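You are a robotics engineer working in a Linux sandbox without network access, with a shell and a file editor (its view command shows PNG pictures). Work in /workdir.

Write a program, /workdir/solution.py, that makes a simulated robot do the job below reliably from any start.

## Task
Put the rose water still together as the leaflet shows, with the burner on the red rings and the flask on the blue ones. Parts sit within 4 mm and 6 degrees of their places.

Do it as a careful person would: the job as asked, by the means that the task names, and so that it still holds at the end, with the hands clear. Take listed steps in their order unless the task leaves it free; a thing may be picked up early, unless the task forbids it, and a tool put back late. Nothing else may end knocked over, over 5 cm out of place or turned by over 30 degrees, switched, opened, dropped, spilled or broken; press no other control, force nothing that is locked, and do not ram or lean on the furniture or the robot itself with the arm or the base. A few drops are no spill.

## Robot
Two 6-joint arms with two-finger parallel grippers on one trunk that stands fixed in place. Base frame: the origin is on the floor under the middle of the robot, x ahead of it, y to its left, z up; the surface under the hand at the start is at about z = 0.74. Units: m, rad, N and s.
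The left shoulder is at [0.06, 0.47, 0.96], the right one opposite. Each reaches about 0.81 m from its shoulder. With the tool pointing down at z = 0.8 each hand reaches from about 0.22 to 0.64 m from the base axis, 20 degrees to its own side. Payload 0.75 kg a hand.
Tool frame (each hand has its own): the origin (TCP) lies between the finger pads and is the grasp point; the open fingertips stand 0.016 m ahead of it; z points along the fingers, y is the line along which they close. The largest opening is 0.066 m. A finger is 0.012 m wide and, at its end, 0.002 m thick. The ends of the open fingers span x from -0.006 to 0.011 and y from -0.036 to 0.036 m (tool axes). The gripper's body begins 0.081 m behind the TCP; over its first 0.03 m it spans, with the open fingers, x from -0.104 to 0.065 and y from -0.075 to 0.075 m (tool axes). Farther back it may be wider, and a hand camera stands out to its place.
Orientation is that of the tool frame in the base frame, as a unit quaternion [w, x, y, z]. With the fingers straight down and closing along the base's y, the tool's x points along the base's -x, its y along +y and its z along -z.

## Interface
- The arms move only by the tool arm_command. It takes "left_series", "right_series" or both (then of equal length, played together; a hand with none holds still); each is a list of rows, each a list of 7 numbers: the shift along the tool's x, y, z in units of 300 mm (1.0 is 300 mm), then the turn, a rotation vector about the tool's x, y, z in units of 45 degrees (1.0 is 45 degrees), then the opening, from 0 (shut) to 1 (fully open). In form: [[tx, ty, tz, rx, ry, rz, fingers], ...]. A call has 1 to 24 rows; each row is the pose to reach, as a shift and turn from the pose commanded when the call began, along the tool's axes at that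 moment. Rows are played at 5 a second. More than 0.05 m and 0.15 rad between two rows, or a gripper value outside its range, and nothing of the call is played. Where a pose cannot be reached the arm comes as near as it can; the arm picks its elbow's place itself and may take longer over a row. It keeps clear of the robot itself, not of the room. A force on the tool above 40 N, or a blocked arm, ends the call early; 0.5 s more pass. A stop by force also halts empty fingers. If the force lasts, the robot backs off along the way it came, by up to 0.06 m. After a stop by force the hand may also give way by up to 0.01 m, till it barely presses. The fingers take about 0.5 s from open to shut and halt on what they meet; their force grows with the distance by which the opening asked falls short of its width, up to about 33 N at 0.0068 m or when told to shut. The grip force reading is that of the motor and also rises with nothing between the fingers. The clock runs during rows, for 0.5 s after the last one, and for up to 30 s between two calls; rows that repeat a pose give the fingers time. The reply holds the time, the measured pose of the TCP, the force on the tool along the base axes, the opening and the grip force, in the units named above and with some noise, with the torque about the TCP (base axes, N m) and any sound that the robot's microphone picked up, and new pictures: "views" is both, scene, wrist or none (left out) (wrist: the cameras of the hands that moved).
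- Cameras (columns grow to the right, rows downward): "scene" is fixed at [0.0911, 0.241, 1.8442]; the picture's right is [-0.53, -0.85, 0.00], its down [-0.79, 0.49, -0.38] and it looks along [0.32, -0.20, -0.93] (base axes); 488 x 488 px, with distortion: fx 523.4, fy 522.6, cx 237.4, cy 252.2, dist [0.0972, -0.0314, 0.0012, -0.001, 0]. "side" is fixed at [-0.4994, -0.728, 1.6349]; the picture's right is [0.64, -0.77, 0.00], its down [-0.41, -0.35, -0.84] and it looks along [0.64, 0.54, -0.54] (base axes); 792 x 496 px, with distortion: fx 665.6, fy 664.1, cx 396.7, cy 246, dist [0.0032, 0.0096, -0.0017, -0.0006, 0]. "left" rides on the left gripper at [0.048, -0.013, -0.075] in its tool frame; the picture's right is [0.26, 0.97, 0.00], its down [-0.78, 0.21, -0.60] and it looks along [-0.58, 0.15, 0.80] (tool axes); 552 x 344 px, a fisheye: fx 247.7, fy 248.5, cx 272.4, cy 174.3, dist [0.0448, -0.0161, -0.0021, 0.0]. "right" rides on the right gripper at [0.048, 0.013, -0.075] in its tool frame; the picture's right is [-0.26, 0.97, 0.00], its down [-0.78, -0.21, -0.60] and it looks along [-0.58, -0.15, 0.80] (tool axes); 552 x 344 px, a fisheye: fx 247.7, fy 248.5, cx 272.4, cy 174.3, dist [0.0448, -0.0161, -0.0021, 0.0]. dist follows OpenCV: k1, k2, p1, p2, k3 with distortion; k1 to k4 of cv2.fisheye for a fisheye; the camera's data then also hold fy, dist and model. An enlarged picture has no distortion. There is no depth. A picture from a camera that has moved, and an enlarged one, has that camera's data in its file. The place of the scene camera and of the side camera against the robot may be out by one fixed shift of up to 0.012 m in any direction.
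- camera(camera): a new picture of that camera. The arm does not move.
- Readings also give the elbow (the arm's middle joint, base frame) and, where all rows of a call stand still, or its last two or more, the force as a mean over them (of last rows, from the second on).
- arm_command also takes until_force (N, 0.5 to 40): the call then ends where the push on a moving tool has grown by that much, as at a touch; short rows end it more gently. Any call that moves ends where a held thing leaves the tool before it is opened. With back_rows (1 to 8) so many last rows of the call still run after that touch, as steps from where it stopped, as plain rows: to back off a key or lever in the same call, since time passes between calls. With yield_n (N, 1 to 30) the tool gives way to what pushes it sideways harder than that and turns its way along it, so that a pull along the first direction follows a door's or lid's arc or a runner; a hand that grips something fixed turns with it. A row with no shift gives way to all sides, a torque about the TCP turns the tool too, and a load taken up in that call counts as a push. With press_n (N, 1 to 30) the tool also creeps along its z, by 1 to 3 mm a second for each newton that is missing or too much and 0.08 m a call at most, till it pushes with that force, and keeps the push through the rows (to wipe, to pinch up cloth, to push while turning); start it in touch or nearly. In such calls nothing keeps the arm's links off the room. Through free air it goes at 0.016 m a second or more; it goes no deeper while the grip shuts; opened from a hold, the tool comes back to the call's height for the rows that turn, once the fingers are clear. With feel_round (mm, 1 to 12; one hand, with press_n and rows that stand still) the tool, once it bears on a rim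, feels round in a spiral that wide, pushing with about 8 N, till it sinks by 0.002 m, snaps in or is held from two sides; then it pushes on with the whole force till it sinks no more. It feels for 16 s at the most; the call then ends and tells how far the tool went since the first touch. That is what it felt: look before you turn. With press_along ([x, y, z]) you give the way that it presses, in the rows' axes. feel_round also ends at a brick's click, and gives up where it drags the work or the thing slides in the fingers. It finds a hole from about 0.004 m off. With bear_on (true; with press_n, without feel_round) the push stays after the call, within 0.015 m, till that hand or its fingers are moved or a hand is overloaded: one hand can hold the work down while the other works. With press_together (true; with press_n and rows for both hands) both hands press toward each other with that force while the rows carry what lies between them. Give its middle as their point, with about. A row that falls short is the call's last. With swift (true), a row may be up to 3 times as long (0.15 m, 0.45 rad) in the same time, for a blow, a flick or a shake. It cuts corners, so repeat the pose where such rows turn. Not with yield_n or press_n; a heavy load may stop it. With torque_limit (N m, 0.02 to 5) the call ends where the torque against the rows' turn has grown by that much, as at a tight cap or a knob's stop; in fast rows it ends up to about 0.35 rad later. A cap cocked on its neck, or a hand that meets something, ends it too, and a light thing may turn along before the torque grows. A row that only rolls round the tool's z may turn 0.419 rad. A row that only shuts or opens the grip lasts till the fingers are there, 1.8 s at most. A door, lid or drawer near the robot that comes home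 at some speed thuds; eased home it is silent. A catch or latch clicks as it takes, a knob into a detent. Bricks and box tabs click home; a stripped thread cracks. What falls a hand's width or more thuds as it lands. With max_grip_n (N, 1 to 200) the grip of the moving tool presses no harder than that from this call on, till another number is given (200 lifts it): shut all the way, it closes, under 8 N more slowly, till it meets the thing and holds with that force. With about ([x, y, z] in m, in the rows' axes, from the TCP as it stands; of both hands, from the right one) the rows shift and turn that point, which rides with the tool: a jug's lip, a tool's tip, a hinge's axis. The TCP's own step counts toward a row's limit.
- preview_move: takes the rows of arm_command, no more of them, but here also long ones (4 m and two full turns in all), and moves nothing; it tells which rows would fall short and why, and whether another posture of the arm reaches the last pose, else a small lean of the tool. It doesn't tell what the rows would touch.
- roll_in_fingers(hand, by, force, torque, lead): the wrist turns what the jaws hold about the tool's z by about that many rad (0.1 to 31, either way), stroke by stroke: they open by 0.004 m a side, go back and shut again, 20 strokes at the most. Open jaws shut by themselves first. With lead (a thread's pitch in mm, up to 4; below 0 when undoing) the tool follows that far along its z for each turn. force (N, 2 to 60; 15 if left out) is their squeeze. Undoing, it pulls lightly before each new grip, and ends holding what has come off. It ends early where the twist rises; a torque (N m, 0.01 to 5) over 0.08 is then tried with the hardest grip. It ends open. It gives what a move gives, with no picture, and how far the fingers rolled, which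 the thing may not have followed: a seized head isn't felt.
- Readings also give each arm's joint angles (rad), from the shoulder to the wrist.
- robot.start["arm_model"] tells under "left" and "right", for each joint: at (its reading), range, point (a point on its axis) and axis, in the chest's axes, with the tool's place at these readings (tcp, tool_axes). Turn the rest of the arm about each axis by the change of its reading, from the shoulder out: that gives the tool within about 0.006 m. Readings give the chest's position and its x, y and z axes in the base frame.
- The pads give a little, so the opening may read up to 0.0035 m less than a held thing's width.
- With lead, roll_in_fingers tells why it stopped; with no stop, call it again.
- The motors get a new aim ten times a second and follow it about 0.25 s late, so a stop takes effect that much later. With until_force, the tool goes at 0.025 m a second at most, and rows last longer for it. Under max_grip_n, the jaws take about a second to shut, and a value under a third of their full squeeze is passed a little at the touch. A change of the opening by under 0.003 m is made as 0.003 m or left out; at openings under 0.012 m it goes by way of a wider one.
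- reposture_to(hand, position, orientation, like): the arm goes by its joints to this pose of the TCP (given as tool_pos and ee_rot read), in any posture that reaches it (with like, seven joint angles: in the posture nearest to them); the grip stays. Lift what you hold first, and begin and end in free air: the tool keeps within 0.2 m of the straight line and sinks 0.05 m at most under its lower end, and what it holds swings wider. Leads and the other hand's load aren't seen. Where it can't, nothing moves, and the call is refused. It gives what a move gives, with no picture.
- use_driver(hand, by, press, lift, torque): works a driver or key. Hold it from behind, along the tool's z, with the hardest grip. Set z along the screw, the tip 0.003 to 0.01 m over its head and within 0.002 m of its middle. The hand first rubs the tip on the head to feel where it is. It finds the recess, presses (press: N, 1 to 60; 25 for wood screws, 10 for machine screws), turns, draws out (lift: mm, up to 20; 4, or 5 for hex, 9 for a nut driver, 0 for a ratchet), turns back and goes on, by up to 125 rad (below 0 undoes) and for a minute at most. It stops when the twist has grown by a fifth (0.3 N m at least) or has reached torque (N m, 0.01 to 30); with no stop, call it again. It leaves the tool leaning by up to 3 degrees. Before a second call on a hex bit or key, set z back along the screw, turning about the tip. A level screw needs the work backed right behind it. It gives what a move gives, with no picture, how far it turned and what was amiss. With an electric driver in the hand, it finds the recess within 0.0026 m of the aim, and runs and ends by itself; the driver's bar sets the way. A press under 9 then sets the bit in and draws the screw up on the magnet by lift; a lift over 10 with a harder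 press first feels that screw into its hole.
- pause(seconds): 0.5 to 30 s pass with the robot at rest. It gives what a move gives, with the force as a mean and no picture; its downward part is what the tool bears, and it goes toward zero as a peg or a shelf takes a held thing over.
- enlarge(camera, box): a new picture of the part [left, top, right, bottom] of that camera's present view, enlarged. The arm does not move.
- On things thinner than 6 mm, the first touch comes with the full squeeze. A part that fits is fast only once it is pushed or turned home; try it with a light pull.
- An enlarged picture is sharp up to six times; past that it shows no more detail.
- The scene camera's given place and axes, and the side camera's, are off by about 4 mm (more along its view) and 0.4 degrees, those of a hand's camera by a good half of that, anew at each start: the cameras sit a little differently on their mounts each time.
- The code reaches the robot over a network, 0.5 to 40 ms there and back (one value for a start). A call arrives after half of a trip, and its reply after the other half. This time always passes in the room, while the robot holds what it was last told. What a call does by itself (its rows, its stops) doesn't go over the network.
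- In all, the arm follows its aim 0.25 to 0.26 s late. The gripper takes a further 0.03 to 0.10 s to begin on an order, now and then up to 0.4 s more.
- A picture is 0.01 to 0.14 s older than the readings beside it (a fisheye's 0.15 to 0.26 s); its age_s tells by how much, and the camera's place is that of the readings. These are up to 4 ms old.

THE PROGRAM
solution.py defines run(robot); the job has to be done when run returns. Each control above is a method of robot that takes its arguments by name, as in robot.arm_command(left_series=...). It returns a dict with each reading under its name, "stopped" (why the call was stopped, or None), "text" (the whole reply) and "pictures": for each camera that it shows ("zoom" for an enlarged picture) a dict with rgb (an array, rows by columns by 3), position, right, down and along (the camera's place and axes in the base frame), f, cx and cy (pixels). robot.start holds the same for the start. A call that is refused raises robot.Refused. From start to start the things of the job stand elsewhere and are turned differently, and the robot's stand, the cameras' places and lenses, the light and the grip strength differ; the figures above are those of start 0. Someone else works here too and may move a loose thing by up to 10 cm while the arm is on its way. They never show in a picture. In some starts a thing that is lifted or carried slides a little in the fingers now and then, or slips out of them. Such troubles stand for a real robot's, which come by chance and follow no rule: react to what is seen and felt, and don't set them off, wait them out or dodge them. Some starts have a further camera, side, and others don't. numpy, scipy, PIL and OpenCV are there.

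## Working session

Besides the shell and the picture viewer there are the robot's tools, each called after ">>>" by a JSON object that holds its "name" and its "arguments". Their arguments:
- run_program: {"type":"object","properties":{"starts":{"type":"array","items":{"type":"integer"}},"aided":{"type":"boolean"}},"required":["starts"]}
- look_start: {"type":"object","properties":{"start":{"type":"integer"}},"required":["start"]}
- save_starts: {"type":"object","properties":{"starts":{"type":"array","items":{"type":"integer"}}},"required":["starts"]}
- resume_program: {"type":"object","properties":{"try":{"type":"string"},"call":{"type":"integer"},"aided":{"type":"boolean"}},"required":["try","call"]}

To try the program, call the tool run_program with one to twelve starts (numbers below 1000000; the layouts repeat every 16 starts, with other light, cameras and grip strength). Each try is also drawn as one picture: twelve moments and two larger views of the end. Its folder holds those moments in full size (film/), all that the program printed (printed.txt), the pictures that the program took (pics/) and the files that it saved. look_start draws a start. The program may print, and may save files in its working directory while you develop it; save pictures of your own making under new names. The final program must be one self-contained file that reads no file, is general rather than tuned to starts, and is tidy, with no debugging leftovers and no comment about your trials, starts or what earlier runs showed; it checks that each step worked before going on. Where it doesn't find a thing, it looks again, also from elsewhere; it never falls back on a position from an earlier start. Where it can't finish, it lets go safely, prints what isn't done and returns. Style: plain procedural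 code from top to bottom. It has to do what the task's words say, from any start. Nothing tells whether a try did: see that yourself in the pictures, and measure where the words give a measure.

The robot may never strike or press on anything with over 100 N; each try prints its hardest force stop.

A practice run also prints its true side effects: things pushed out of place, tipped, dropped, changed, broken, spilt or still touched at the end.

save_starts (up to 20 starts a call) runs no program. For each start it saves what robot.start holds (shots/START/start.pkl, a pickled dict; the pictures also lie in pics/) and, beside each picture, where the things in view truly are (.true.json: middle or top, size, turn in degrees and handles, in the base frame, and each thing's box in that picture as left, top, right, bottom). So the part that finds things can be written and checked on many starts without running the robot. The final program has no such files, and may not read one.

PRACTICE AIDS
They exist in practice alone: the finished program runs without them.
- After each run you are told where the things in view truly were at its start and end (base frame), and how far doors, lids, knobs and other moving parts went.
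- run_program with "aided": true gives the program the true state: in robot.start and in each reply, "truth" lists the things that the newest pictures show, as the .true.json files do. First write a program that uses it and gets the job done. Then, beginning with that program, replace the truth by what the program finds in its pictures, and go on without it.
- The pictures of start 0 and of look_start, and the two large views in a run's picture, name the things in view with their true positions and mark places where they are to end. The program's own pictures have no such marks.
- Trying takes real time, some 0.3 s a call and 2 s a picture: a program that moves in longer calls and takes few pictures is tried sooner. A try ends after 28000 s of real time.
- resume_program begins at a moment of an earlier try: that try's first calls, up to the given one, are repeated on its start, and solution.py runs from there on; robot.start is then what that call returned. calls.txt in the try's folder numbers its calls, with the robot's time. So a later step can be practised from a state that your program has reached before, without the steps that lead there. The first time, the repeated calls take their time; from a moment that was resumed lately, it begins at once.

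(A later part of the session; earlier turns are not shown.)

```bash
cd /workdir && cat src/70_work.py src/80_run.py dev/hooks.py
```

```text
# ---------------------------------------------------------------- picking and placing

def check_hold(robot, world, hand, name, cameras):
    """Measures how a part sits in the fingers."""
    grip = world[hand]["grip"]
    if world[hand]["width"] < grip["width"] / 2 - 3 * MM:
        raise Trouble(f"the {name} is not in the fingers")
    if not sight(robot, world, name, cameras, IN_HAND, grip["pad"]):
        raise Trouble(f"the {name} is not seen in the fingers")


def approach(robot, world, hand, name, grip):
    """Comes up to a thing and looks at it closely; tells whether it lies as the grip needs."""
    if not held_by(world, other(hand)):
        crowded = norm((middle(world, name) - watch_place(other(hand)))[:2]) < 0.22
        (park if crowded else watch)(robot, world, other(hand))
    planned, opening = where(world, name) @ grip["tool"], opening_for(grip["width"])
    travel(robot, world, hand, backed(planned, STANDOFF), opening)
    look_around(robot, world, hand)
    if not examine(robot, world, name, [hand]):
        lose(world, name)
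    world["lost"].discard(name)
    tool = where(world, name) @ grip["tool"]
    change = difference(backed(tool, STANDOFF), where(world, hand))
    cost = awkwardness(world, hand, tool[None], opening, obstacles(world, hand, name), 0)[0]
    return norm(change[:3]) < 0.02 and norm(change[3:]) < 12 * DEG and cost < 3 * EXTRA_MOVE


def grasp(robot, world, hand, name, grip):
    """Moves in from close by, looking once more on the way, and shuts the fingers on a thing."""
    world[hand]["grip"] = grip
    world["tried"][name].append((where(world, name) @ grip["tool"])[:3, :3])
    settle(robot, world, hand, backed(where(world, name) @ grip["tool"], 0.02), grip["pad"], 4 * MM)
    if not sight(robot, world, name, [hand], AT_REST):
        lose(world, name)
    goal = shifted(where(world, name) @ grip["tool"], -3 * MM * UP * (name == "base"))
    settle(robot, world, hand, goal, grip["pad"], 4 * MM if name == "base" else 1.6 * MM)
    set_fingers(robot, world, hand, grip["width"] + 3 * MM)
    set_fingers(robot, world, hand, 0)
    if abs(world[hand]["width"] - grip["width"]) > 7 * MM:
        raise Trouble(f"the fingers did not shut on the {name}")


def lift(robot, world, hand, name):
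    """Raises the held part just clear of what is round it."""
    rises = np.array([LIFT, 0.02, 0.012, 0.06, 0.09])
    skin = apply(where(world, name), SHAPES[name]["skin"])
    gaps = clearance(world, skin + rises[:, None, None] * UP, 0, things(world))
    glide(robot, world, hand, shifted(where(world, hand), rises[np.argmax(gaps > 7 * MM)] * UP), 0.008)
    check_hold(robot, world, hand, name, [hand])


def spin_costs(world, hand, name, goal, rise):
    """The turns about its own axis with which the held part could come to goal, and their costs."""
    count = WAYS_ROUND.get(name, 48)
    spins = pose(rotation=about(2, np.arange(count) * 2 * np.pi / count))
    return spins, awkwardness(world, hand, goal @ spins @ inverse(world["pose"][name]),
                              opening_for(world[hand]["width"]), things(world), rise)


def open_hand(robot, world, hand):
    """Opens the fingers gently and backs them off."""
    width = world[hand]["width"]
    set_fingers(robot, world, hand, width + 5 * MM)
    set_fingers(robot, world, hand, opening_for(width + MM))
    glide(robot, world, hand, backed(where(world, hand), STANDOFF), 0.008)


def set_down(robot, world, hand, name, goals, risks):
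    """Puts the held part down in the easiest of these poses."""
    options = [spin_costs(world, hand, name, goal, LIFT) for goal in goals]
    costs = np.array([cost + risk for (_, cost), risk in zip(options, risks)])
    if not np.isfinite(costs.min()):
        raise Trouble(f"the {name} cannot be put down as it is held")
    i, j = np.unravel_index(costs.argmin(), costs.shape)
    goal, pad = goals[i] @ options[i][0][j], world[hand]["grip"]["pad"]
    travel(robot, world, hand, shifted(goal, LIFT * UP) @ inverse(world["pose"][name]))
    look_around(robot, world, hand)
    sight(robot, world, name, [hand], IN_HAND, pad)
    for height in (8 * MM, -2 * MM):
        glide(robot, world, hand, shifted(goal, height * UP) @ inverse(world["pose"][name]), 0.004)
    attach(world, name, None, (MM, 1.5 * DEG))
    open_hand(robot, world, hand)
    if not examine(robot, world, name, [hand]):
        lose(world, name)


def insert(robot, world, hand, name):
    """Lines the held part up over its seat and lowers it; tells whether it came to rest there."""
    clear, tight = np.array(STEPS[name][3:]) * MM
    cameras = [hand, other(hand)]
    spins, costs = spin_costs(world, hand, name, seat_of(world, name), clear + 0.012)
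    if not np.isfinite(costs.min()):
        raise Trouble(f"the {name} cannot be seated as it is held")

    def tool_for(height):
        return shifted(seat_of(world, name), height * UP) @ spins[costs.argmin()] @ inverse(world["pose"][name])

    def height_now():
        return where(world, name)[2, 3] - seat_of(world, name)[2, 3]

    def line_up(height, tolerance):
        settle(robot, world, hand, tool_for(height), world["pose"][name][:3, 3], (tolerance, tolerance, 6 * MM))

    travel(robot, world, hand, tool_for(clear + 0.015))
    watch(robot, world, other(hand))
    check_hold(robot, world, hand, name, cameras)
    for host in [STEPS[name][0]] + ["coil"] * (name == "pipe"):
        check_still(robot, world, host, other(hand))
    for height in np.arange(clear + 0.005, tight + 0.012, -0.02):
        line_up(height, 3 * MM)
    for _ in range(4):
        glide(robot, world, hand, tool_for(tight + 7 * MM))
        check_hold(robot, world, hand, name, cameras)
        line_up(tight + 3 * MM, 1.3 * MM)
        for height in [*np.arange(tight - 5 * MM, 2 * MM, -0.012), -MM]:
            glide(robot, world, hand, tool_for(height), 0.004)
            if height_now() > max(height, 0) + 3.5 * MM:
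                break
        check_hold(robot, world, hand, name, cameras)
        if height_now() < 2.5 * MM:
            return True
    glide(robot, world, hand, tool_for(clear + 0.015))
    return False


def put_in_seat(robot, world, hand, name):
    if not any(insert(robot, world, hand, name) for _ in range(2)):
        raise Trouble(f"the {name} does not go in")
    attach(world, name, None, (MM, 1.5 * DEG))
    open_hand(robot, world, hand)
    check_still(robot, world, name, hand)
    note_seat(world, name)


def move(robot, world, name, aside):
    """Takes a part one move on: to its seat, to where it can be gripped anew, or aside."""
    for looks in range(5):
        kind, hand, grip, goal = plan_move(world, name, aside)
        if approach(robot, world, hand, name, grip) and (looks or kind == "seat"):
            break
    else:
        raise Trouble(f"the {name} cannot be approached")
    grasp(robot, world, hand, name, grip)
    passed = held_by(world, other(hand))
    attach(world, name, hand, (MM, 1.5 * DEG))
    if passed:
        open_hand(robot, world, other(hand))
        watch(robot, world, other(hand))
    lift(robot, world, hand, name)
    if kind == "offer":
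        travel(robot, world, hand, goal @ inverse(world["pose"][name]))
        look_around(robot, world, hand)
        check_hold(robot, world, hand, name, [hand])
    elif kind == "rest":
        set_down(robot, world, hand, name, [goal], [0])
    else:
        put_in_seat(robot, world, hand, name)


def drag_base(robot, world, hand, grip, shift):
    """Slides the base by one of its rings; the soft arm is led on until the hand has got there."""
    if not approach(robot, world, hand, "base", grip):
        return
    grasp(robot, world, hand, "base", grip)
    world["lost"].add("base")
    goal = where(world, hand)[:3, 3] + shift
    for _ in range(10):
        miss = (goal - where(world, hand)[:3, 3]) * [1, 1, 0]
        if norm(miss) < 5 * MM or world[hand]["width"] < grip["width"] - 0.01:
            break
        steps = np.outer(np.linspace(0.2, 1, 5), unit(miss) * min(norm(miss), 0.025))
        play(robot, world, hand, joints_for(hand, shifted(tool_at(hand, world[hand]["aim"]), steps)))
    q = world[hand]["q"]
    play(robot, world, hand, np.linspace(world[hand]["aim"], q + lead(world, hand, q, 0), 6))
    open_hand(robot, world, hand)


# ---------------------------------------------------------------- the whole job

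MOST_TRIES = 16
MOST_DRAGS = 3


def free_hand(robot, world, hand):
    """After a mishap: puts down what a hand still holds, opens it and raises it."""
    take_reading(world, hand, robot.pause(seconds=1))
    name, arm = held_by(world, hand), world[hand]
    if name and (arm["width"] > 4 * MM or sight(robot, world, name, [hand], IN_HAND, arm["grip"]["pad"])):
        with contextlib.suppress(Trouble):
            lift(robot, world, hand, name)
        steady = resting_tilts(name, STEADY)
        goals = resting_poses(world, name, np.union1d(steady, np.outer([0, 0.3, 0.6], steady[:2])))
        set_down(robot, world, hand, name, goals, 4 * EXTRA_MOVE * shakiness(name, goals))
    elif name:
        del world["pose"][name], world["parent"][name]
        world["lost"].add(name)
    elif not arm["opening"]:
        open_hand(robot, world, hand)
    if arm_gap(world, hand, arm["q"], WIDEST, things(world)) < 0.02:
        withdraw(robot, world, hand)


def advance(robot, world, name):
    """Makes the next move toward seating a part."""
    for needed in ("base", name):
        if needed not in world["pose"]:
            lose(world, needed)
    drag = not riders(world, "base") and len(world["tried"]["base"]) < MOST_DRAGS and plan_drag(world)
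    if drag:
        drag_base(robot, world, *drag)
    else:
        blocker = in_the_way(world, name)
        move(robot, world, blocker or name, aside=bool(blocker))


def inspect(robot, world):
    """Looks the finished still over from both sides; tells whether its outer parts still sit true."""
    for hand in HANDS:
        watch(robot, world, hand)
    for name in ("funnel", "pipe", "thermometer"):
        check_still(robot, world, name, "right")
    return all(note_seat(world, name) for name in ("funnel", "pipe", "thermometer"))


def run(robot):
    world = new_world(robot.start)
    tries, unsure, checked = collections.Counter(), True, False
    while not checked:
        name = next((name for name in STEPS if not seated(world, name)), None)
        tries[name] += 1
        if tries[name] > MOST_TRIES:
            break
        try:
            if unsure:
                for hand in HANDS:
                    free_hand(robot, world, hand)
                survey(robot, world)
                unsure = False
            elif name:
                advance(robot, world, name)
                unsure = bool(world["lost"]) or world["thud"]
            else:
                checked = inspect(robot, world)
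        except (Trouble, robot.Refused) as trouble:
            print(f"Looking again, as {trouble}.")
            unsure = True
    for step in (free_hand, park):
        for hand in HANDS:
            try:
                step(robot, world, hand)
            except (Trouble, robot.Refused) as trouble:
                print(f"The {hand} hand is not clear, as {trouble}.")
    left_out = [name for name in STEPS if not seated(world, name)]
    if left_out:
        print("Not done; these parts are not in place:", ", ".join(left_out))
    else:
        print("The still is put together" + ("." if checked else ", but the last look did not confirm it."))
# ---- dev hooks
import pickle,time,sys,traceback,os
np.set_printoptions(precision=1,suppress=True,linewidth=200)
NM={'still base':'base','spirit burner':'burner','wick holder':'wick','stove ring':'stove','copper boiler':'boiler','brass column':'column','petal basket':'basket','onion dome':'dome','blue flask':'flask','small funnel':'funnel','tripod':'tripod','cooling bucket':'bucket','cooling coil':'coil','swan neck pipe':'pipe','thermometer':'thermometer','still leaflet':'leaflet'}
LIMIT=1100
DEV={'n':0,'pic':0,'truth':{},'t':0,'depth':0,'t0':time.time()}
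def log(*a):
    with open('log.txt','a') as f: print('%d p%d'%(DEV['n'],DEV['pic']),*a,file=f)
def keep(kind,world,**kw):
    with open('snap.pkl','ab') as f: pickle.dump({'kind':kind,'n':DEV['n'],'pic':DEV['pic'],'world':{k:v for k,v in world.items() if k!='lenses'},'truth':DEV['truth'],**kw},f)
class Spy:
    def __init__(s,r): s.r=r; s.start=r.start; s.Refused=r.Refused; s.see(r.start)
    def see(s,r):
        for t in r.get('truth') or []: DEV['truth'][NM.get(t['name'],t['name'])]=t
        for p in r.get('pictures',{}).values(): p['pic']=DEV['pic']
    def __getattr__(s,k):
        def f(**kw):
            if DEV['n']>LIMIT: raise RuntimeError('call limit')
            r=getattr(s.r,k)(**kw); DEV['n']+=1; DEV['pic']+=bool(r.get('pictures')); s.see(r)
            if 'left_force' in r: DEV['last']=r
            ex=[l for l in r['text'].split('\n') if not l.startswith(('left_','right_','time','chest','left joints','right joints','stops so','picture'))]
            if ex and k not in('enlarge','camera'): log('TEXT',ex)
            return r
        return f
def wrapf(name,after=None,before=None):
    g=globals(); f=g[name]
    def w(*a,**k):
        b=before(*a,**k) if before else None
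        try: r=f(*a,**k)
        except Trouble as e:
            if not getattr(e,'told',0): e.told=1; log('TROUBLE in',name,e)
            raise
        if after: after(r,b,*a,**k)
        return r
    g[name]=w
def _err(world,name):
    t=DEV['truth'].get(name)
    if not t or 'centre' not in t or name not in world['pose']: return ''
    c=apply(where(world,name),SHAPES[name]['hull']); return 'err %s tilt %.0f/%.0f'%(((c.min(0)+c.max(0))/2-t['centre'])*1e3,angle_between(where(world,name)[:3,2],UP)/DEG,t.get('tilt',-1))
def _cb(world,views,name,spreads,beside=(),pivot=None,guesses=()):
    if views and 'top' not in views[0]['eye']: keep('confirm',world,views=[{k:x for k,x in v.items() if k not in('rgb','tone','maps')} for v in views],name=name,spreads=spreads,beside=beside,pivot=pivot,guesses=guesses)
    return world['pose'][name]@pose(SHAPES[name]['middle']),[where(world,h) for h in HANDS]
def _ca(r,b,world,views,name,spreads,beside=(),pivot=None,guesses=()):
    d=difference(world['pose'][name]@pose(SHAPES[name]['middle']),b[0])
    log('  see' if r else '  NOTSEEN',name,' '.join('%s%.2f/%d'%(v['eye'][0],*match_of(world,[v],[name])) for v in views),'d',d[:3]*1e3,d[3:]/DEG,'hands %.1f %.1f'%tuple(norm(where(world,h)[:3,3]-t[:3,3])*1e3 for h,t in zip(HANDS,b[1])),
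        ('off %s %.1f'%((where(world,name)[:3,3]-seat_of(world,name)[:3,3])*1e3,angle_between(where(world,name)[:3,2],UP)/DEG) if len(views)>1 and name in STEPS and all(k in world['pose'] for k in (STEPS[name][0],'coil','base')) else ''),_err(world,name))
wrapf('confirm',_ca,_cb)
wrapf('look_around',lambda r,b,robot,world,h:log('  around',h,difference(where(world,h),b)*1e3),lambda robot,world,h:where(world,h))
wrapf('settle',lambda r,b,robot,world,h,goal,point,tol,**k:log('  settle',DEV['n']-b[0],b[1],'->',(apply(where(world,h),point)-apply(goal,point))*1e3),lambda robot,world,h,goal,point,tol,**k:(DEV['n'],(apply(where(world,h),point)-apply(goal,point))*1e3))
wrapf('glide',lambda r,b,robot,world,h,goal,*a:log('   glide',(where(world,h)[:3,3]-goal[:3,3])*1e3,'F',DEV['last'][h+'_force']))
wrapf('grasp',lambda r,b,robot,world,h,name,grip:log('  width %.1f of %.0f'%(world[h]['width']*1e3,grip['width']*1e3),DEV['last'][h+'_grip_force']),lambda robot,world,h,name,grip:log('GRASP',name,h,'tilt %.0f'%(angle_between(-grip['tool'][:3,2],UP)/DEG*np.sign(-grip['tool'][2,0])),'w',grip['width'],'q',reach(world,h,where(world,name)@grip['tool'])))
wrapf('advance',lambda r,b,robot,world,name:log('DONE' if seated(world,name) else 'MOVED',name,_err(world,name),'lost',world['lost'] or '','real %d cpu %d'%(time.time()-DEV['t0'],time.process_time())),lambda robot,world,name:keep('advance',world,name=name))
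wrapf('plan_move',lambda r,b,world,name,aside:log(' PLAN',name,'aside'*aside,r[1],'w%.0f lean %.0f'%(r[2]['width']*1e3,angle_between(-(where(world,name)@r[2]['tool'])[:3,2],UP)/DEG),'' if r[0]=='seat' else '%s %s tilt %.0f'%(r[0],r[3][:3,3]*1e3,angle_between(r[3][:3,2],UP)/DEG)),lambda world,name,aside:keep('plan',world,name=name,aside=aside))
wrapf('drag_base',lambda r,b,robot,world,h,*a:log(' dragged',(where(world,h)[:3,3])*1e3),lambda robot,world,h,grip,*a:log('DRAG',h,grip['width'],[np.round(x*1e3) for x in a]))
wrapf('detect',lambda r,b,world,view,name:log('  detect',view['eye'],name,'%.2f'%r[0],apply(r[1],SHAPES[name]['middle'])*1e3,'tilt %.0f'%(angle_between(r[1][:3,2],UP)/DEG)))
wrapf('survey',lambda r,b,robot,world:(log('SURVEYED lost',world['lost'],'seated',[k for k in STEPS if seated(world,k)],'cpu %d'%time.process_time()),keep('survey',world)),lambda robot,world:log('SURVEY lost',world['lost'] if world['surveys'] else 'all'))
wrapf('route',None,lambda world,h,goal,opening:keep('route',world,h=h,goal=goal,opening=opening))
for _k in('approach','lift','set_down','insert','free_hand','inspect','park','withdraw','open_hand'): wrapf(_k,None,lambda robot,world,*a,_k=_k:log(' '+_k,*[x for x in a if isinstance(x,str)]))
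for _k in('play','check_hold','lose'): wrapf(_k)
def _fa(r,b,robot,world,h,way,pace):
    load=held_by(world,h)
    with open('follow.pkl','ab') as f: pickle.dump(dict(n=DEV['n'],h=h,goal=way[-1],aim=world[h]['aim'],q=world[h]['q'],q0=b,sense=DEV['sense'][-1],load=load,pace=pace,at=load and apply(world['pose'][load],SHAPES[load]['middle']),F=DEV['last'][h+'_force']),f)
wrapf('lead',lambda r,b,world,h,q,sense:DEV.update(sense=sense))
wrapf('follow',_fa,lambda robot,world,h,way,pace:world[h]['q'])
_run=run
def run(robot):
    try: _run(Spy(robot))
    except Exception: log(traceback.format_exc()); print(traceback.format_exc()[-600:])
    print('calls',DEV['n'],'real %d cpu %d'%(time.time()-DEV['t0'],time.process_time()))
```

```bash
cd /workdir && cat src/50_survey.py
```

```text
# ---------------------------------------------------------------- finding things

AREA = np.array([(0.15, -0.66), (1.1, 0.64)])
GRAIN = 0.8 * MM
BORDER = 110


def top_view(robot, world, camera):
    """A camera's enlarged pictures of the table, joined into one view straight down."""
    eye, lens = where(world, camera + " eye"), world["lenses"][camera]
    down = pose(eye[:3, 3], about(0, np.pi))
    set_frame(world, camera + " top eye", inverse(eye) @ down, parent=camera + " eye")
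    xs, ys = np.arange(*AREA[:, 0], GRAIN), np.arange(*AREA[::-1, 1], -GRAIN)
    to_eye = inverse(eye)[:3] @ [[GRAIN, 0, xs[0]], [0, -GRAIN, ys[0]], [0, 0, TABLE], [0, 0, 1]]
    spots = np.mgrid[50:len(xs) - 50:20, 50:len(ys) - 50:20, 1:2].reshape(3, -1).T @ to_eye.T
    pixels, size = project(lens, spots[spots[:, 2] > 0.7 * norm(spots)]), lens["rgb"].shape[1::-1]
    pixels = pixels[np.all((pixels > 0) & (pixels < size), axis=1)]
    first, total = pixels.min(axis=0), np.zeros((len(ys), len(xs), 4), np.float32)
    for cell in np.unique((pixels - first) // 132, axis=0):
        x, y = (int(value) for value in np.clip(first + cell * 132 - 10, 0, np.subtract(size, 152)))
        tile = robot.enlarge(camera=camera, box=[x, y, x + 152, y + 152])["pictures"]["zoom"]
        to_tile = [[tile["f"], 0, tile["cx"] - 0.5], [0, tile.get("fy", tile["f"]), tile["cy"] - 0.5], UP]
        fade = np.outer(*map(np.bartlett, tile["rgb"].shape[:2]))[..., None]
        total += cv2.warpPerspective(np.float32(np.dstack([tile["rgb"] * fade, fade])), to_tile @ to_eye,
                                     (len(xs), len(ys)), flags=cv2.INTER_LINEAR | cv2.WARP_INVERSE_MAP)
    return view_of({"rgb": np.uint8(total[..., :3] / (total[..., 3:] + 1e-9)),
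                    "f": (eye[2, 3] - TABLE) / GRAIN, "cx": (eye[0, 3] - xs[0]) / GRAIN + 0.5,
                    "cy": (ys[0] - eye[1, 3]) / GRAIN + 0.5}, camera + " top")


# Colours as log(red / green), log(blue / green) and log(green), each less that of the boards'
# mats, and how widely each of the three varies over a thing.
COPPER, STEEL = (0.56, -0.46, -0.55, 0.16, 0.14, 0.55), (0.09, -0.06, 0.4, 0.07, 0.08, 0.35)
COLOURS = {
    "base": (0.08, -0.05, 0.24, 0.04, 0.04, 0.25), "stove": (0.09, -0.03, -0.9, 0.06, 0.06, 0.35),
    "tripod": (0.09, -0.03, -0.45, 0.06, 0.06, 0.4), "boiler": COPPER, "bucket": COPPER,
    "dome": COPPER, "pipe": COPPER, "coil": COPPER, "column": (0.26, -0.72, -0.45, 0.09, 0.2, 0.4),
    "burner": (0.28, -0.86, -0.2, 0.08, 0.16, 0.4), "basket": (0.45, 0.05, -0.4, 0.35, 0.16, 0.4),
    "flask": (-0.38, 0.53, -0.3, 0.13, 0.13, 0.4), "funnel": STEEL, "thermometer": STEEL,
    "wick": STEEL,
}
# Scores from which a find is taken as sure, and as worth a closer look.
SURE, LIKELY = 0.63, 0.42


def pixels_of(world, view, points):
    return project(view, apply(inverse(where(world, view["eye"])), points))


def point_at(world, view, pixels, height):
    eye = where(world, view["eye"])
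    rays = (pixels + 0.5 - [view["cx"], view["cy"]]) @ eye[:3, :2].T + view["f"] * eye[:3, 2]
    return eye[:3, 3] + rays * (height - eye[2, 3]) / rays[..., 2:]


def sampled(image, pixels):
    return cv2.remap(image, np.float32(pixels[None]), None, cv2.INTER_LINEAR)[0]


def ground(world, points):
    """The height of the table, a board or the base under each point."""
    heights = np.full(len(points), TABLE)
    for name, size in (*[(board, (140, 150, 10)) for board in SOCKETS], ("base", (128, 62, 16))):
        if name in world["pose"]:
            local = apply(inverse(where(world, name)), points)
            heights[np.all(np.abs(local[:, :2]) < np.multiply(size[:2], MM), axis=1)] += size[2] * MM
    return heights


def hover(world, name, t):
    """How far a part at the pose t would be above the ground."""
    corners = apply(t, SHAPES[name]["hull"])
    return np.min(corners[:, 2] - ground(world, corners))


def weight_height(name, tilts):
    """How high a part's weight is over a flat top, for these turns about its x axis."""
    corners = SHAPES[name]["hull"] - SHAPES[name]["skin"].mean(axis=0) * UP
    return -np.min(about(0, tilts)[:, 2] @ corners.T, axis=1)


@functools.cache
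def resting_tilts(name, margin):
    """The turns about its x axis in which a part lies on a flat top, even if rocked by margin degrees."""
    tilts = np.arange(-179, 181) * DEG
    heights = weight_height(name, tilts)
    hollow = np.all([np.roll(heights, side * step) < np.roll(heights, side * (step + 1))
                     for step in range(margin) for side in (-1, 1)], axis=0)
    return tilts[hollow & (np.abs(np.cos(tilts)) < 0.5 if name == "pipe" else tilts >= 0)]


def lying_tilts(name):
    """The tilts in which a part may be found: upright, or in any way that it can lie."""
    return np.array([0] + [tilt for tilt in resting_tilts(name, 3) if abs(tilt) > 40 * DEG])


def oddness(name, rotations):
    """How unlikely it is to find a thing turned like this."""
    tilts = angle_between(rotations[..., :3, 2], UP)
    askew = np.abs(tilts[..., None] - lying_tilts(name)).min(axis=-1)
    return 0.15 * askew + 0.015 * tilts ** 2


@functools.cache
def likely_turns(name, propped):
    """The rotations in which to look for a thing: as it lies flat, or propped on a board's edge."""
    if name not in STEPS:
        return about(2, np.arange(*((0, 360, 3) if name == "base" else (-116, -63, 1))) * DEG)
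    step = np.clip(6 * MM / SHAPES[name]["radius"], 4 * DEG, 14 * DEG)
    slants = np.arange(step, 29 * DEG, step) if propped and name != "pipe" else np.zeros(0)
    turns = []
    for tilt in np.add.outer(lying_tilts(name), np.r_[0, slants, -slants]).ravel():
        sweep = 2 * np.pi * (1 if name == "pipe" else np.sin(tilt) + 1e-6)
        count = max(0, int(np.ceil(sweep / step)))
        turns += list(about(2, np.linspace(0, 2 * np.pi, count, endpoint=False)) @ about(0, tilt))
    return np.array(turns)


def read_colours(world, view):
    """Gives a top view its hues at half size, and how common each of them is on the table."""
    logs = np.log(np.float32(cv2.pyrDown(view["rgb"])) + 10)
    mat = np.mgrid[-120:121:10, -120:121:10, 10:11].reshape(3, -1).T * MM
    mats = np.vstack([sampled(logs, pixels_of(world, view, apply(where(world, board), mat)) / 2)
                      for board in SOCKETS])
    mats = mats[mats[:, 1] > np.percentile(mats[:, 1], 90) - 0.6]
    hues = (logs - np.median(mats, axis=0)) @ np.float32([[1, 0, 0], [-1, -1, 1], [0, 1, 0]])
    spots = point_at(world, view, 2 * np.indices(hues.shape[1::-1]).T, TABLE)
    if "edge" not in world:
        rows = np.abs(spots[:, 0, 1]) < 0.45
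        wood = cv2.erode(np.uint8(hues[rows] @ [0.5, 1, 0] < -0.08), np.ones((9, 5)))
        world["edge"] = spots[rows][0, int(np.median(wood.argmax(axis=1))) - 2, 0]
    on_table = (np.abs(spots[..., 0] - world["edge"] - 0.28) < 0.29) & (np.abs(spots[..., 1]) < SIDEWAYS)
    on_table &= cv2.erode(logs[..., 1], np.ones((7, 7))) > np.log(10.5)
    patches = cv2.connectedComponents(np.uint8((hues[..., 0] > 0.25) & (hues[..., 1] > 0.06)))[1]
    cloth = np.uint8((patches > 0) & (np.bincount(patches.ravel())[patches] > 1300))
    on_table &= cv2.distanceTransform(1 - cloth, cv2.DIST_L2, 3) > 13
    bins = np.int32(np.clip(hues / [0.06, 0.06, 0.2] + 24, 0, 47)) @ [48 * 48, 48, 1]
    common = np.bincount(bins[on_table], minlength=48 ** 3)[bins] / on_table.sum() / (0.06 * 0.06 * 0.2)
    view.update(hues=hues, spots=spots, common=np.float32(common), open=on_table)


def colour_odds(view, name):
    """How likely each pixel that is still unexplained shows the thing."""
    mean, spread = np.float32(COLOURS[name]).reshape(2, 3)
    density = np.exp(-0.5 * norm((view["hues"] - mean) / spread) ** 2) / (16 * spread.prod())
    return view["open"] * density / (density + view["common"] + 0.006 / spread.prod())


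def covered(world, view, name):
    """A window of a top view at half size, and the pixels in it that a thing covers."""
    t = where(world, name)
    pixels = pixels_of(world, view, apply(t, SHAPES[name]["hull"]))[:, ::-1] / 2
    low = np.clip(pixels.min(axis=0) - 8, 0, np.subtract(view["open"].shape, 2))
    window = tuple(map(slice, np.int32(low), np.int32(np.maximum(pixels.max(axis=0) + 8, low + 2))))
    spots = apply(inverse(t), view["spots"][window].reshape(-1, 3))
    hidden = hides(SHAPES[name], spots, apply(inverse(t), where(world, view["eye"])[:3, 3]))
    return window, hidden.reshape(view["open"][window].shape)


def explain(world, view, name):
    """Takes the pixels of a known thing, or the edges of a flat one, out of the search."""
    window, inside = covered(world, view, name)
    marks = np.zeros(view["open"].shape, np.uint8)
    marks[window] = inside
    if name == "base" or name in SOCKETS:
        marks = cv2.morphologyEx(marks, cv2.MORPH_GRADIENT, np.ones((3, 3)))
        for line in outlines(world, [view], [name]):
            strokes = line["pixels"][:, None] + line["normals"][:, None, ::-1] * [[2, -2], [-2, 2]]
            cv2.polylines(marks, np.int32(strokes / 2 + 0.5), False, 1)
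    view["open"] &= cv2.dilate(marks, np.ones((3, 3))) == 0


@functools.cache
def sketch(name, eye):
    """A hundred short strokes along a thing's edges as seen from an eye, and the amount of edge."""
    points, tangents, weights = edges(SHAPES[name], np.array(eye))
    i = evenly(weights, 100)
    return np.vstack([points[i], points[i] + MM * tangents[i]]), weights.sum()


def richness(name, amount):
    """A match counts for more, the more of a thing's edges it takes in."""
    return (amount / sketch(name, (0.3, 0.3, 1))[1]) ** 0.3


def scan(world, view, name, evidence, pixel, reach, rotations):
    """Slides a thing's outlines over the evidence round a pixel; the best score and pose of each."""
    shape, eye = SHAPES[name], where(world, view["eye"])
    half, found = int(reach / GRAIN / 2), []
    windows = np.lib.stride_tricks.sliding_window_view(evidence, (2 * half + 1,) * 2, axis=(1, 2))
    to_eye = eye[:3, 3] - point_at(world, view, pixel, TABLE)
    if name in STEPS and name != "pipe":
        rotations = rotations @ about(2, heading(to_eye @ rotations))
    heights = TABLE + 5 * MM * (name in STEPS) - np.min(
        rotations[:, 2] @ (shape["hull"] - shape["middle"]).T, axis=1, keepdims=True)
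    seen_as = inverse(eye) @ pose(point_at(world, view, pixel, heights), rotations) @ pose(-shape["middle"])
    for rotation, t in zip(rotations, seen_as):
        strokes, amount = sketch(name, tuple(np.round(to_eye @ rotation * 20) / 20))
        here, ahead = project(view, apply(t, strokes)).reshape(2, -1, 2)
        slopes = np.round(heading(ahead - here) * 8 / np.pi + 4).astype(int) % 8
        corners = np.round(here / 2).astype(int) + BORDER - half
        scores = windows[(slopes, *np.clip(corners, 0, np.subtract(windows.shape[1:3], 1)).T)].mean(axis=0)
        found.append((2 * scores.max() * richness(name, amount), *divmod(scores.argmax(), len(scores))))
    found = np.array(found)
    places = point_at(world, view, pixel + 2 * (found[:, 1:] - half), heights)
    return zip(found[:, 0] - oddness(name, rotations), pose(places, rotations))


def best_of(name, found, count, per_place):
    """The poses with the best scores that differ from each other."""
    chosen, axis = [], 0 if name in ("base", "pipe", *FIXTURES) else 2
    for _, guess in sorted(found, key=lambda item: -item[0]):
        near = [t for t in chosen if norm(t[:3, 3] - guess[:3, 3]) < 0.7 * SHAPES[name]["radius"]]
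        if len(near) < per_place and all(t[:3, axis] @ guess[:3, axis] < 0.98 for t in near):
            chosen.append(guess)
        if len(chosen) == count:
            break
    return chosen


def refine(world, view, name, guess, odds):
    """Fits a thing from a guess at its middle and rotation; gives a score and its pose."""
    trial, t = snapshot(world), guess @ pose(-SHAPES[name]["middle"])
    trial["cov"] *= 0
    ray = where(world, view["eye"])[:3, 3] - guess[:3, 3]
    for _ in range(2):
        if name in STEPS:
            set_frame(trial, name, shifted(t, -hover(world, name, t) * ray / ray[2]),
                      np.array([2, 2, 1, 100, 100, 100]) / 1000)
        else:
            set_frame(trial, name, t, ROUGHLY[0])
        fit(trial, [view], [name])
        t = where(trial, name)
    score, amount = match_of(trial, [view], [name])
    score *= richness(name, amount)
    if name in STEPS and amount:
        window, inside = covered(trial, view, name)
        around = cv2.distanceTransform(np.uint8(~inside), cv2.DIST_L2, 3)
        tint, spill = (odds[window][some].sum() / max(1, some.sum())
                       for some in (inside, (around > 1) & (around < 6)))
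        clash = -clearance(world, apply(t, SHAPES[name]["skin"]), 0, things(world, name, *SOCKETS), -3 * MM) - 3 * MM
        pixels = outline(trial, view, name)["pixels"]
        score *= min(1, 0.5 + sampled(np.float32(view["open"]), pixels / 2).mean())
        score += 0.4 * (tint - spill) - oddness(name, t) - 20 * clash
    elif name == "base":
        rings = SHAPES[name]["creases"][SHAPES[name]["creases"][:, 2] > 18 * MM, :3]
        hues = sampled(view["hues"], pixels_of(world, view, apply(t, rings)) / 2)
        score += min(0, np.mean((hues[:, 1] - hues[:, 0]) * np.sign(rings[:, 0])) - 0.1)
    return score, t


def detect(world, view, name):
    """Looks for a thing all over a top view; gives the best score and pose."""
    radius, evidence, odds = SHAPES[name]["radius"], edge_maps(view, 1), None
    if name in FIXTURES:
        before, *way, reach = FIXTURES[name]
        places = [np.r_[where(world, before)[:2, 3] + way, TABLE + SHAPES[name]["middle"][2]]]
    else:
        reach, places, odds = 0.012 + 0.7 * radius, [], colour_odds(view, name)
        evidence = evidence * np.float32(0.3 * view["open"] + 0.7 * cv2.dilate(odds, np.ones((5, 5))))[..., None]
        size = (int(min(radius, 0.05) / GRAIN) | 1,) * 2
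        blobs = np.sqrt(np.abs(cv2.blur(np.maximum(evidence, 0) ** 2, size))).sum(axis=2)
        for _ in range(16):
            at = cv2.minMaxLoc(blobs)[3]
            places.append(view["spots"][at[::-1]])
            cv2.circle(blobs, at, int(0.6 * reach / GRAIN), 0, -1)
    if radius > 0.03:
        evidence = (evidence + cv2.blur(cv2.dilate(evidence, np.ones((3, 3))), (3, 3))) / 2
    evidence = np.pad(evidence.T.copy(), ((0, 0), (BORDER, BORDER), (BORDER, BORDER)))
    for propped in (False, True):
        found = [item for pixel in pixels_of(world, view, np.array(places))
                 for item in scan(world, view, name, evidence, pixel, reach, likely_turns(name, propped))]
        reach, places = 0.015, [t[:3, 3] for t in best_of(name, found, 3, 1)]
    found = [refine(world, view, name, guess, odds)
             for guess in best_of(name, found, 8 if name in STEPS else 2, 5)]
    if name in ("coil", "tripod"):
        spins = about(2, np.arange(1, 8) * np.pi / 4 / WAYS_ROUND.get(name, 1))
        found += [refine(world, view, name, t @ pose(SHAPES[name]["middle"], spin), odds)
                  for t in best_of(name, found, 2, 2) for spin in spins]
    return max(found, key=lambda item: item[0])


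def check_table(world, view):
    """Places the scene camera anew by the known things, and notes those that it no longer sees."""
    loosen(world, "scene eye", (5 * MM, 0.3 * DEG))
    fit(world, [view], things(world, *world["lost"]))
    for name in things(world, *FIXTURES, *world["lost"]):
        if (not riders(world, name) and in_sight(world, view, name)
                and not confirm(snapshot(world), [view], name, AT_REST)):
            world["lost"].add(name)
    for name in world["lost"].intersection(things(world)):
        if not seated(world, name) and not riders(world, name):
            del world["pose"][name], world["parent"][name]


def search_table(world, view, scores):
    """Looks for the lost things in a top view, and enters each where it has scored best so far."""
    for name in FIXTURES:
        if name in world["lost"]:
            set_frame(world, name, detect(world, view, name)[1], (3 * MM, 2 * DEG))
            world["lost"].remove(name)
    read_colours(world, view)
    for name in world["pose"]:
        if name in SHAPES and name not in world["lost"]:
            explain(world, view, name)
    for name in [name for name in COLOURS if name in world["lost"]]:
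        score, t = detect(world, view, name)
        if score > (SURE + 0.08 if seated(world, name) else scores.get(name, LIKELY)):
            if seated(world, name):
                world["lost"].update([STEPS[name][0], *riders(world, name)])
            set_frame(world, name, t, (3 * MM, 3 * DEG))
            explain(world, view, name)
            scores[name] = score
            if score > SURE or name == "base":
                world["lost"].remove(name)


def search_seats(robot, world):
    """Looks for each lost part in its seat, where that is ready for it."""
    for name, (host, *_) in STEPS.items():
        if name in world["lost"] and (host == "base" or seated(world, host)):
            before = [world[key].get(name) for key in ("pose", "parent")]
            set_frame(world, name, shifted(seat_of(world, name), 2 * MM * UP))
            centre = SHAPES[name]["middle"]
            cocked = [where(world, name) @ pose(centre, about(2, yaw) @ about(0, tilt)) @ pose(-centre)
                      for yaw in np.arange(8) * 45 * DEG for tilt in (25 * DEG, 50 * DEG)]
            if (any(examine(robot, world, name, hands) > 0.52 for hands in (HANDS, HANDS[::-1]))
                    or world["tried"][name] and sight(robot, world, name, HANDS, ROUGHLY[1:], None, cocked) > 0.58):
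                world["lost"].remove(name)
                note_seat(world, name)
            elif before[0] is None:
                del world["pose"][name], world["parent"][name]
            else:
                set_frame(world, name, before[0], (2 * MM, 2 * DEG), before[1])


def survey(robot, world):
    """Finds all things: from above, and those still in doubt also with the hands' cameras."""
    for hand in HANDS:
        park(robot, world, hand)
    view, scores = top_view(robot, world, "scene"), {}
    if things(world):
        check_table(world, view)
    search_table(world, view, scores)
    world.update(surveys=world["surveys"] + 1, thud=False)
    for hand in HANDS:
        watch(robot, world, hand)
    if "base" in world["pose"]:
        search_seats(robot, world)
    for hand in HANDS[::-1]:
        if world["lost"]:
            side, out = np.sign(SHOULDER[hand][1]), (0.35, 0.27, 0.15)[world["surveys"] % 3]
            travel(robot, world, hand, pointing((world["edge"] + 0.11, side * out, 1.1), -0.3 * side, 0))
            look_around(robot, world, hand)
            search_table(world, top_view(robot, world, hand), scores)
            watch(robot, world, hand)
    world["lost"].difference_update(things(world))
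```

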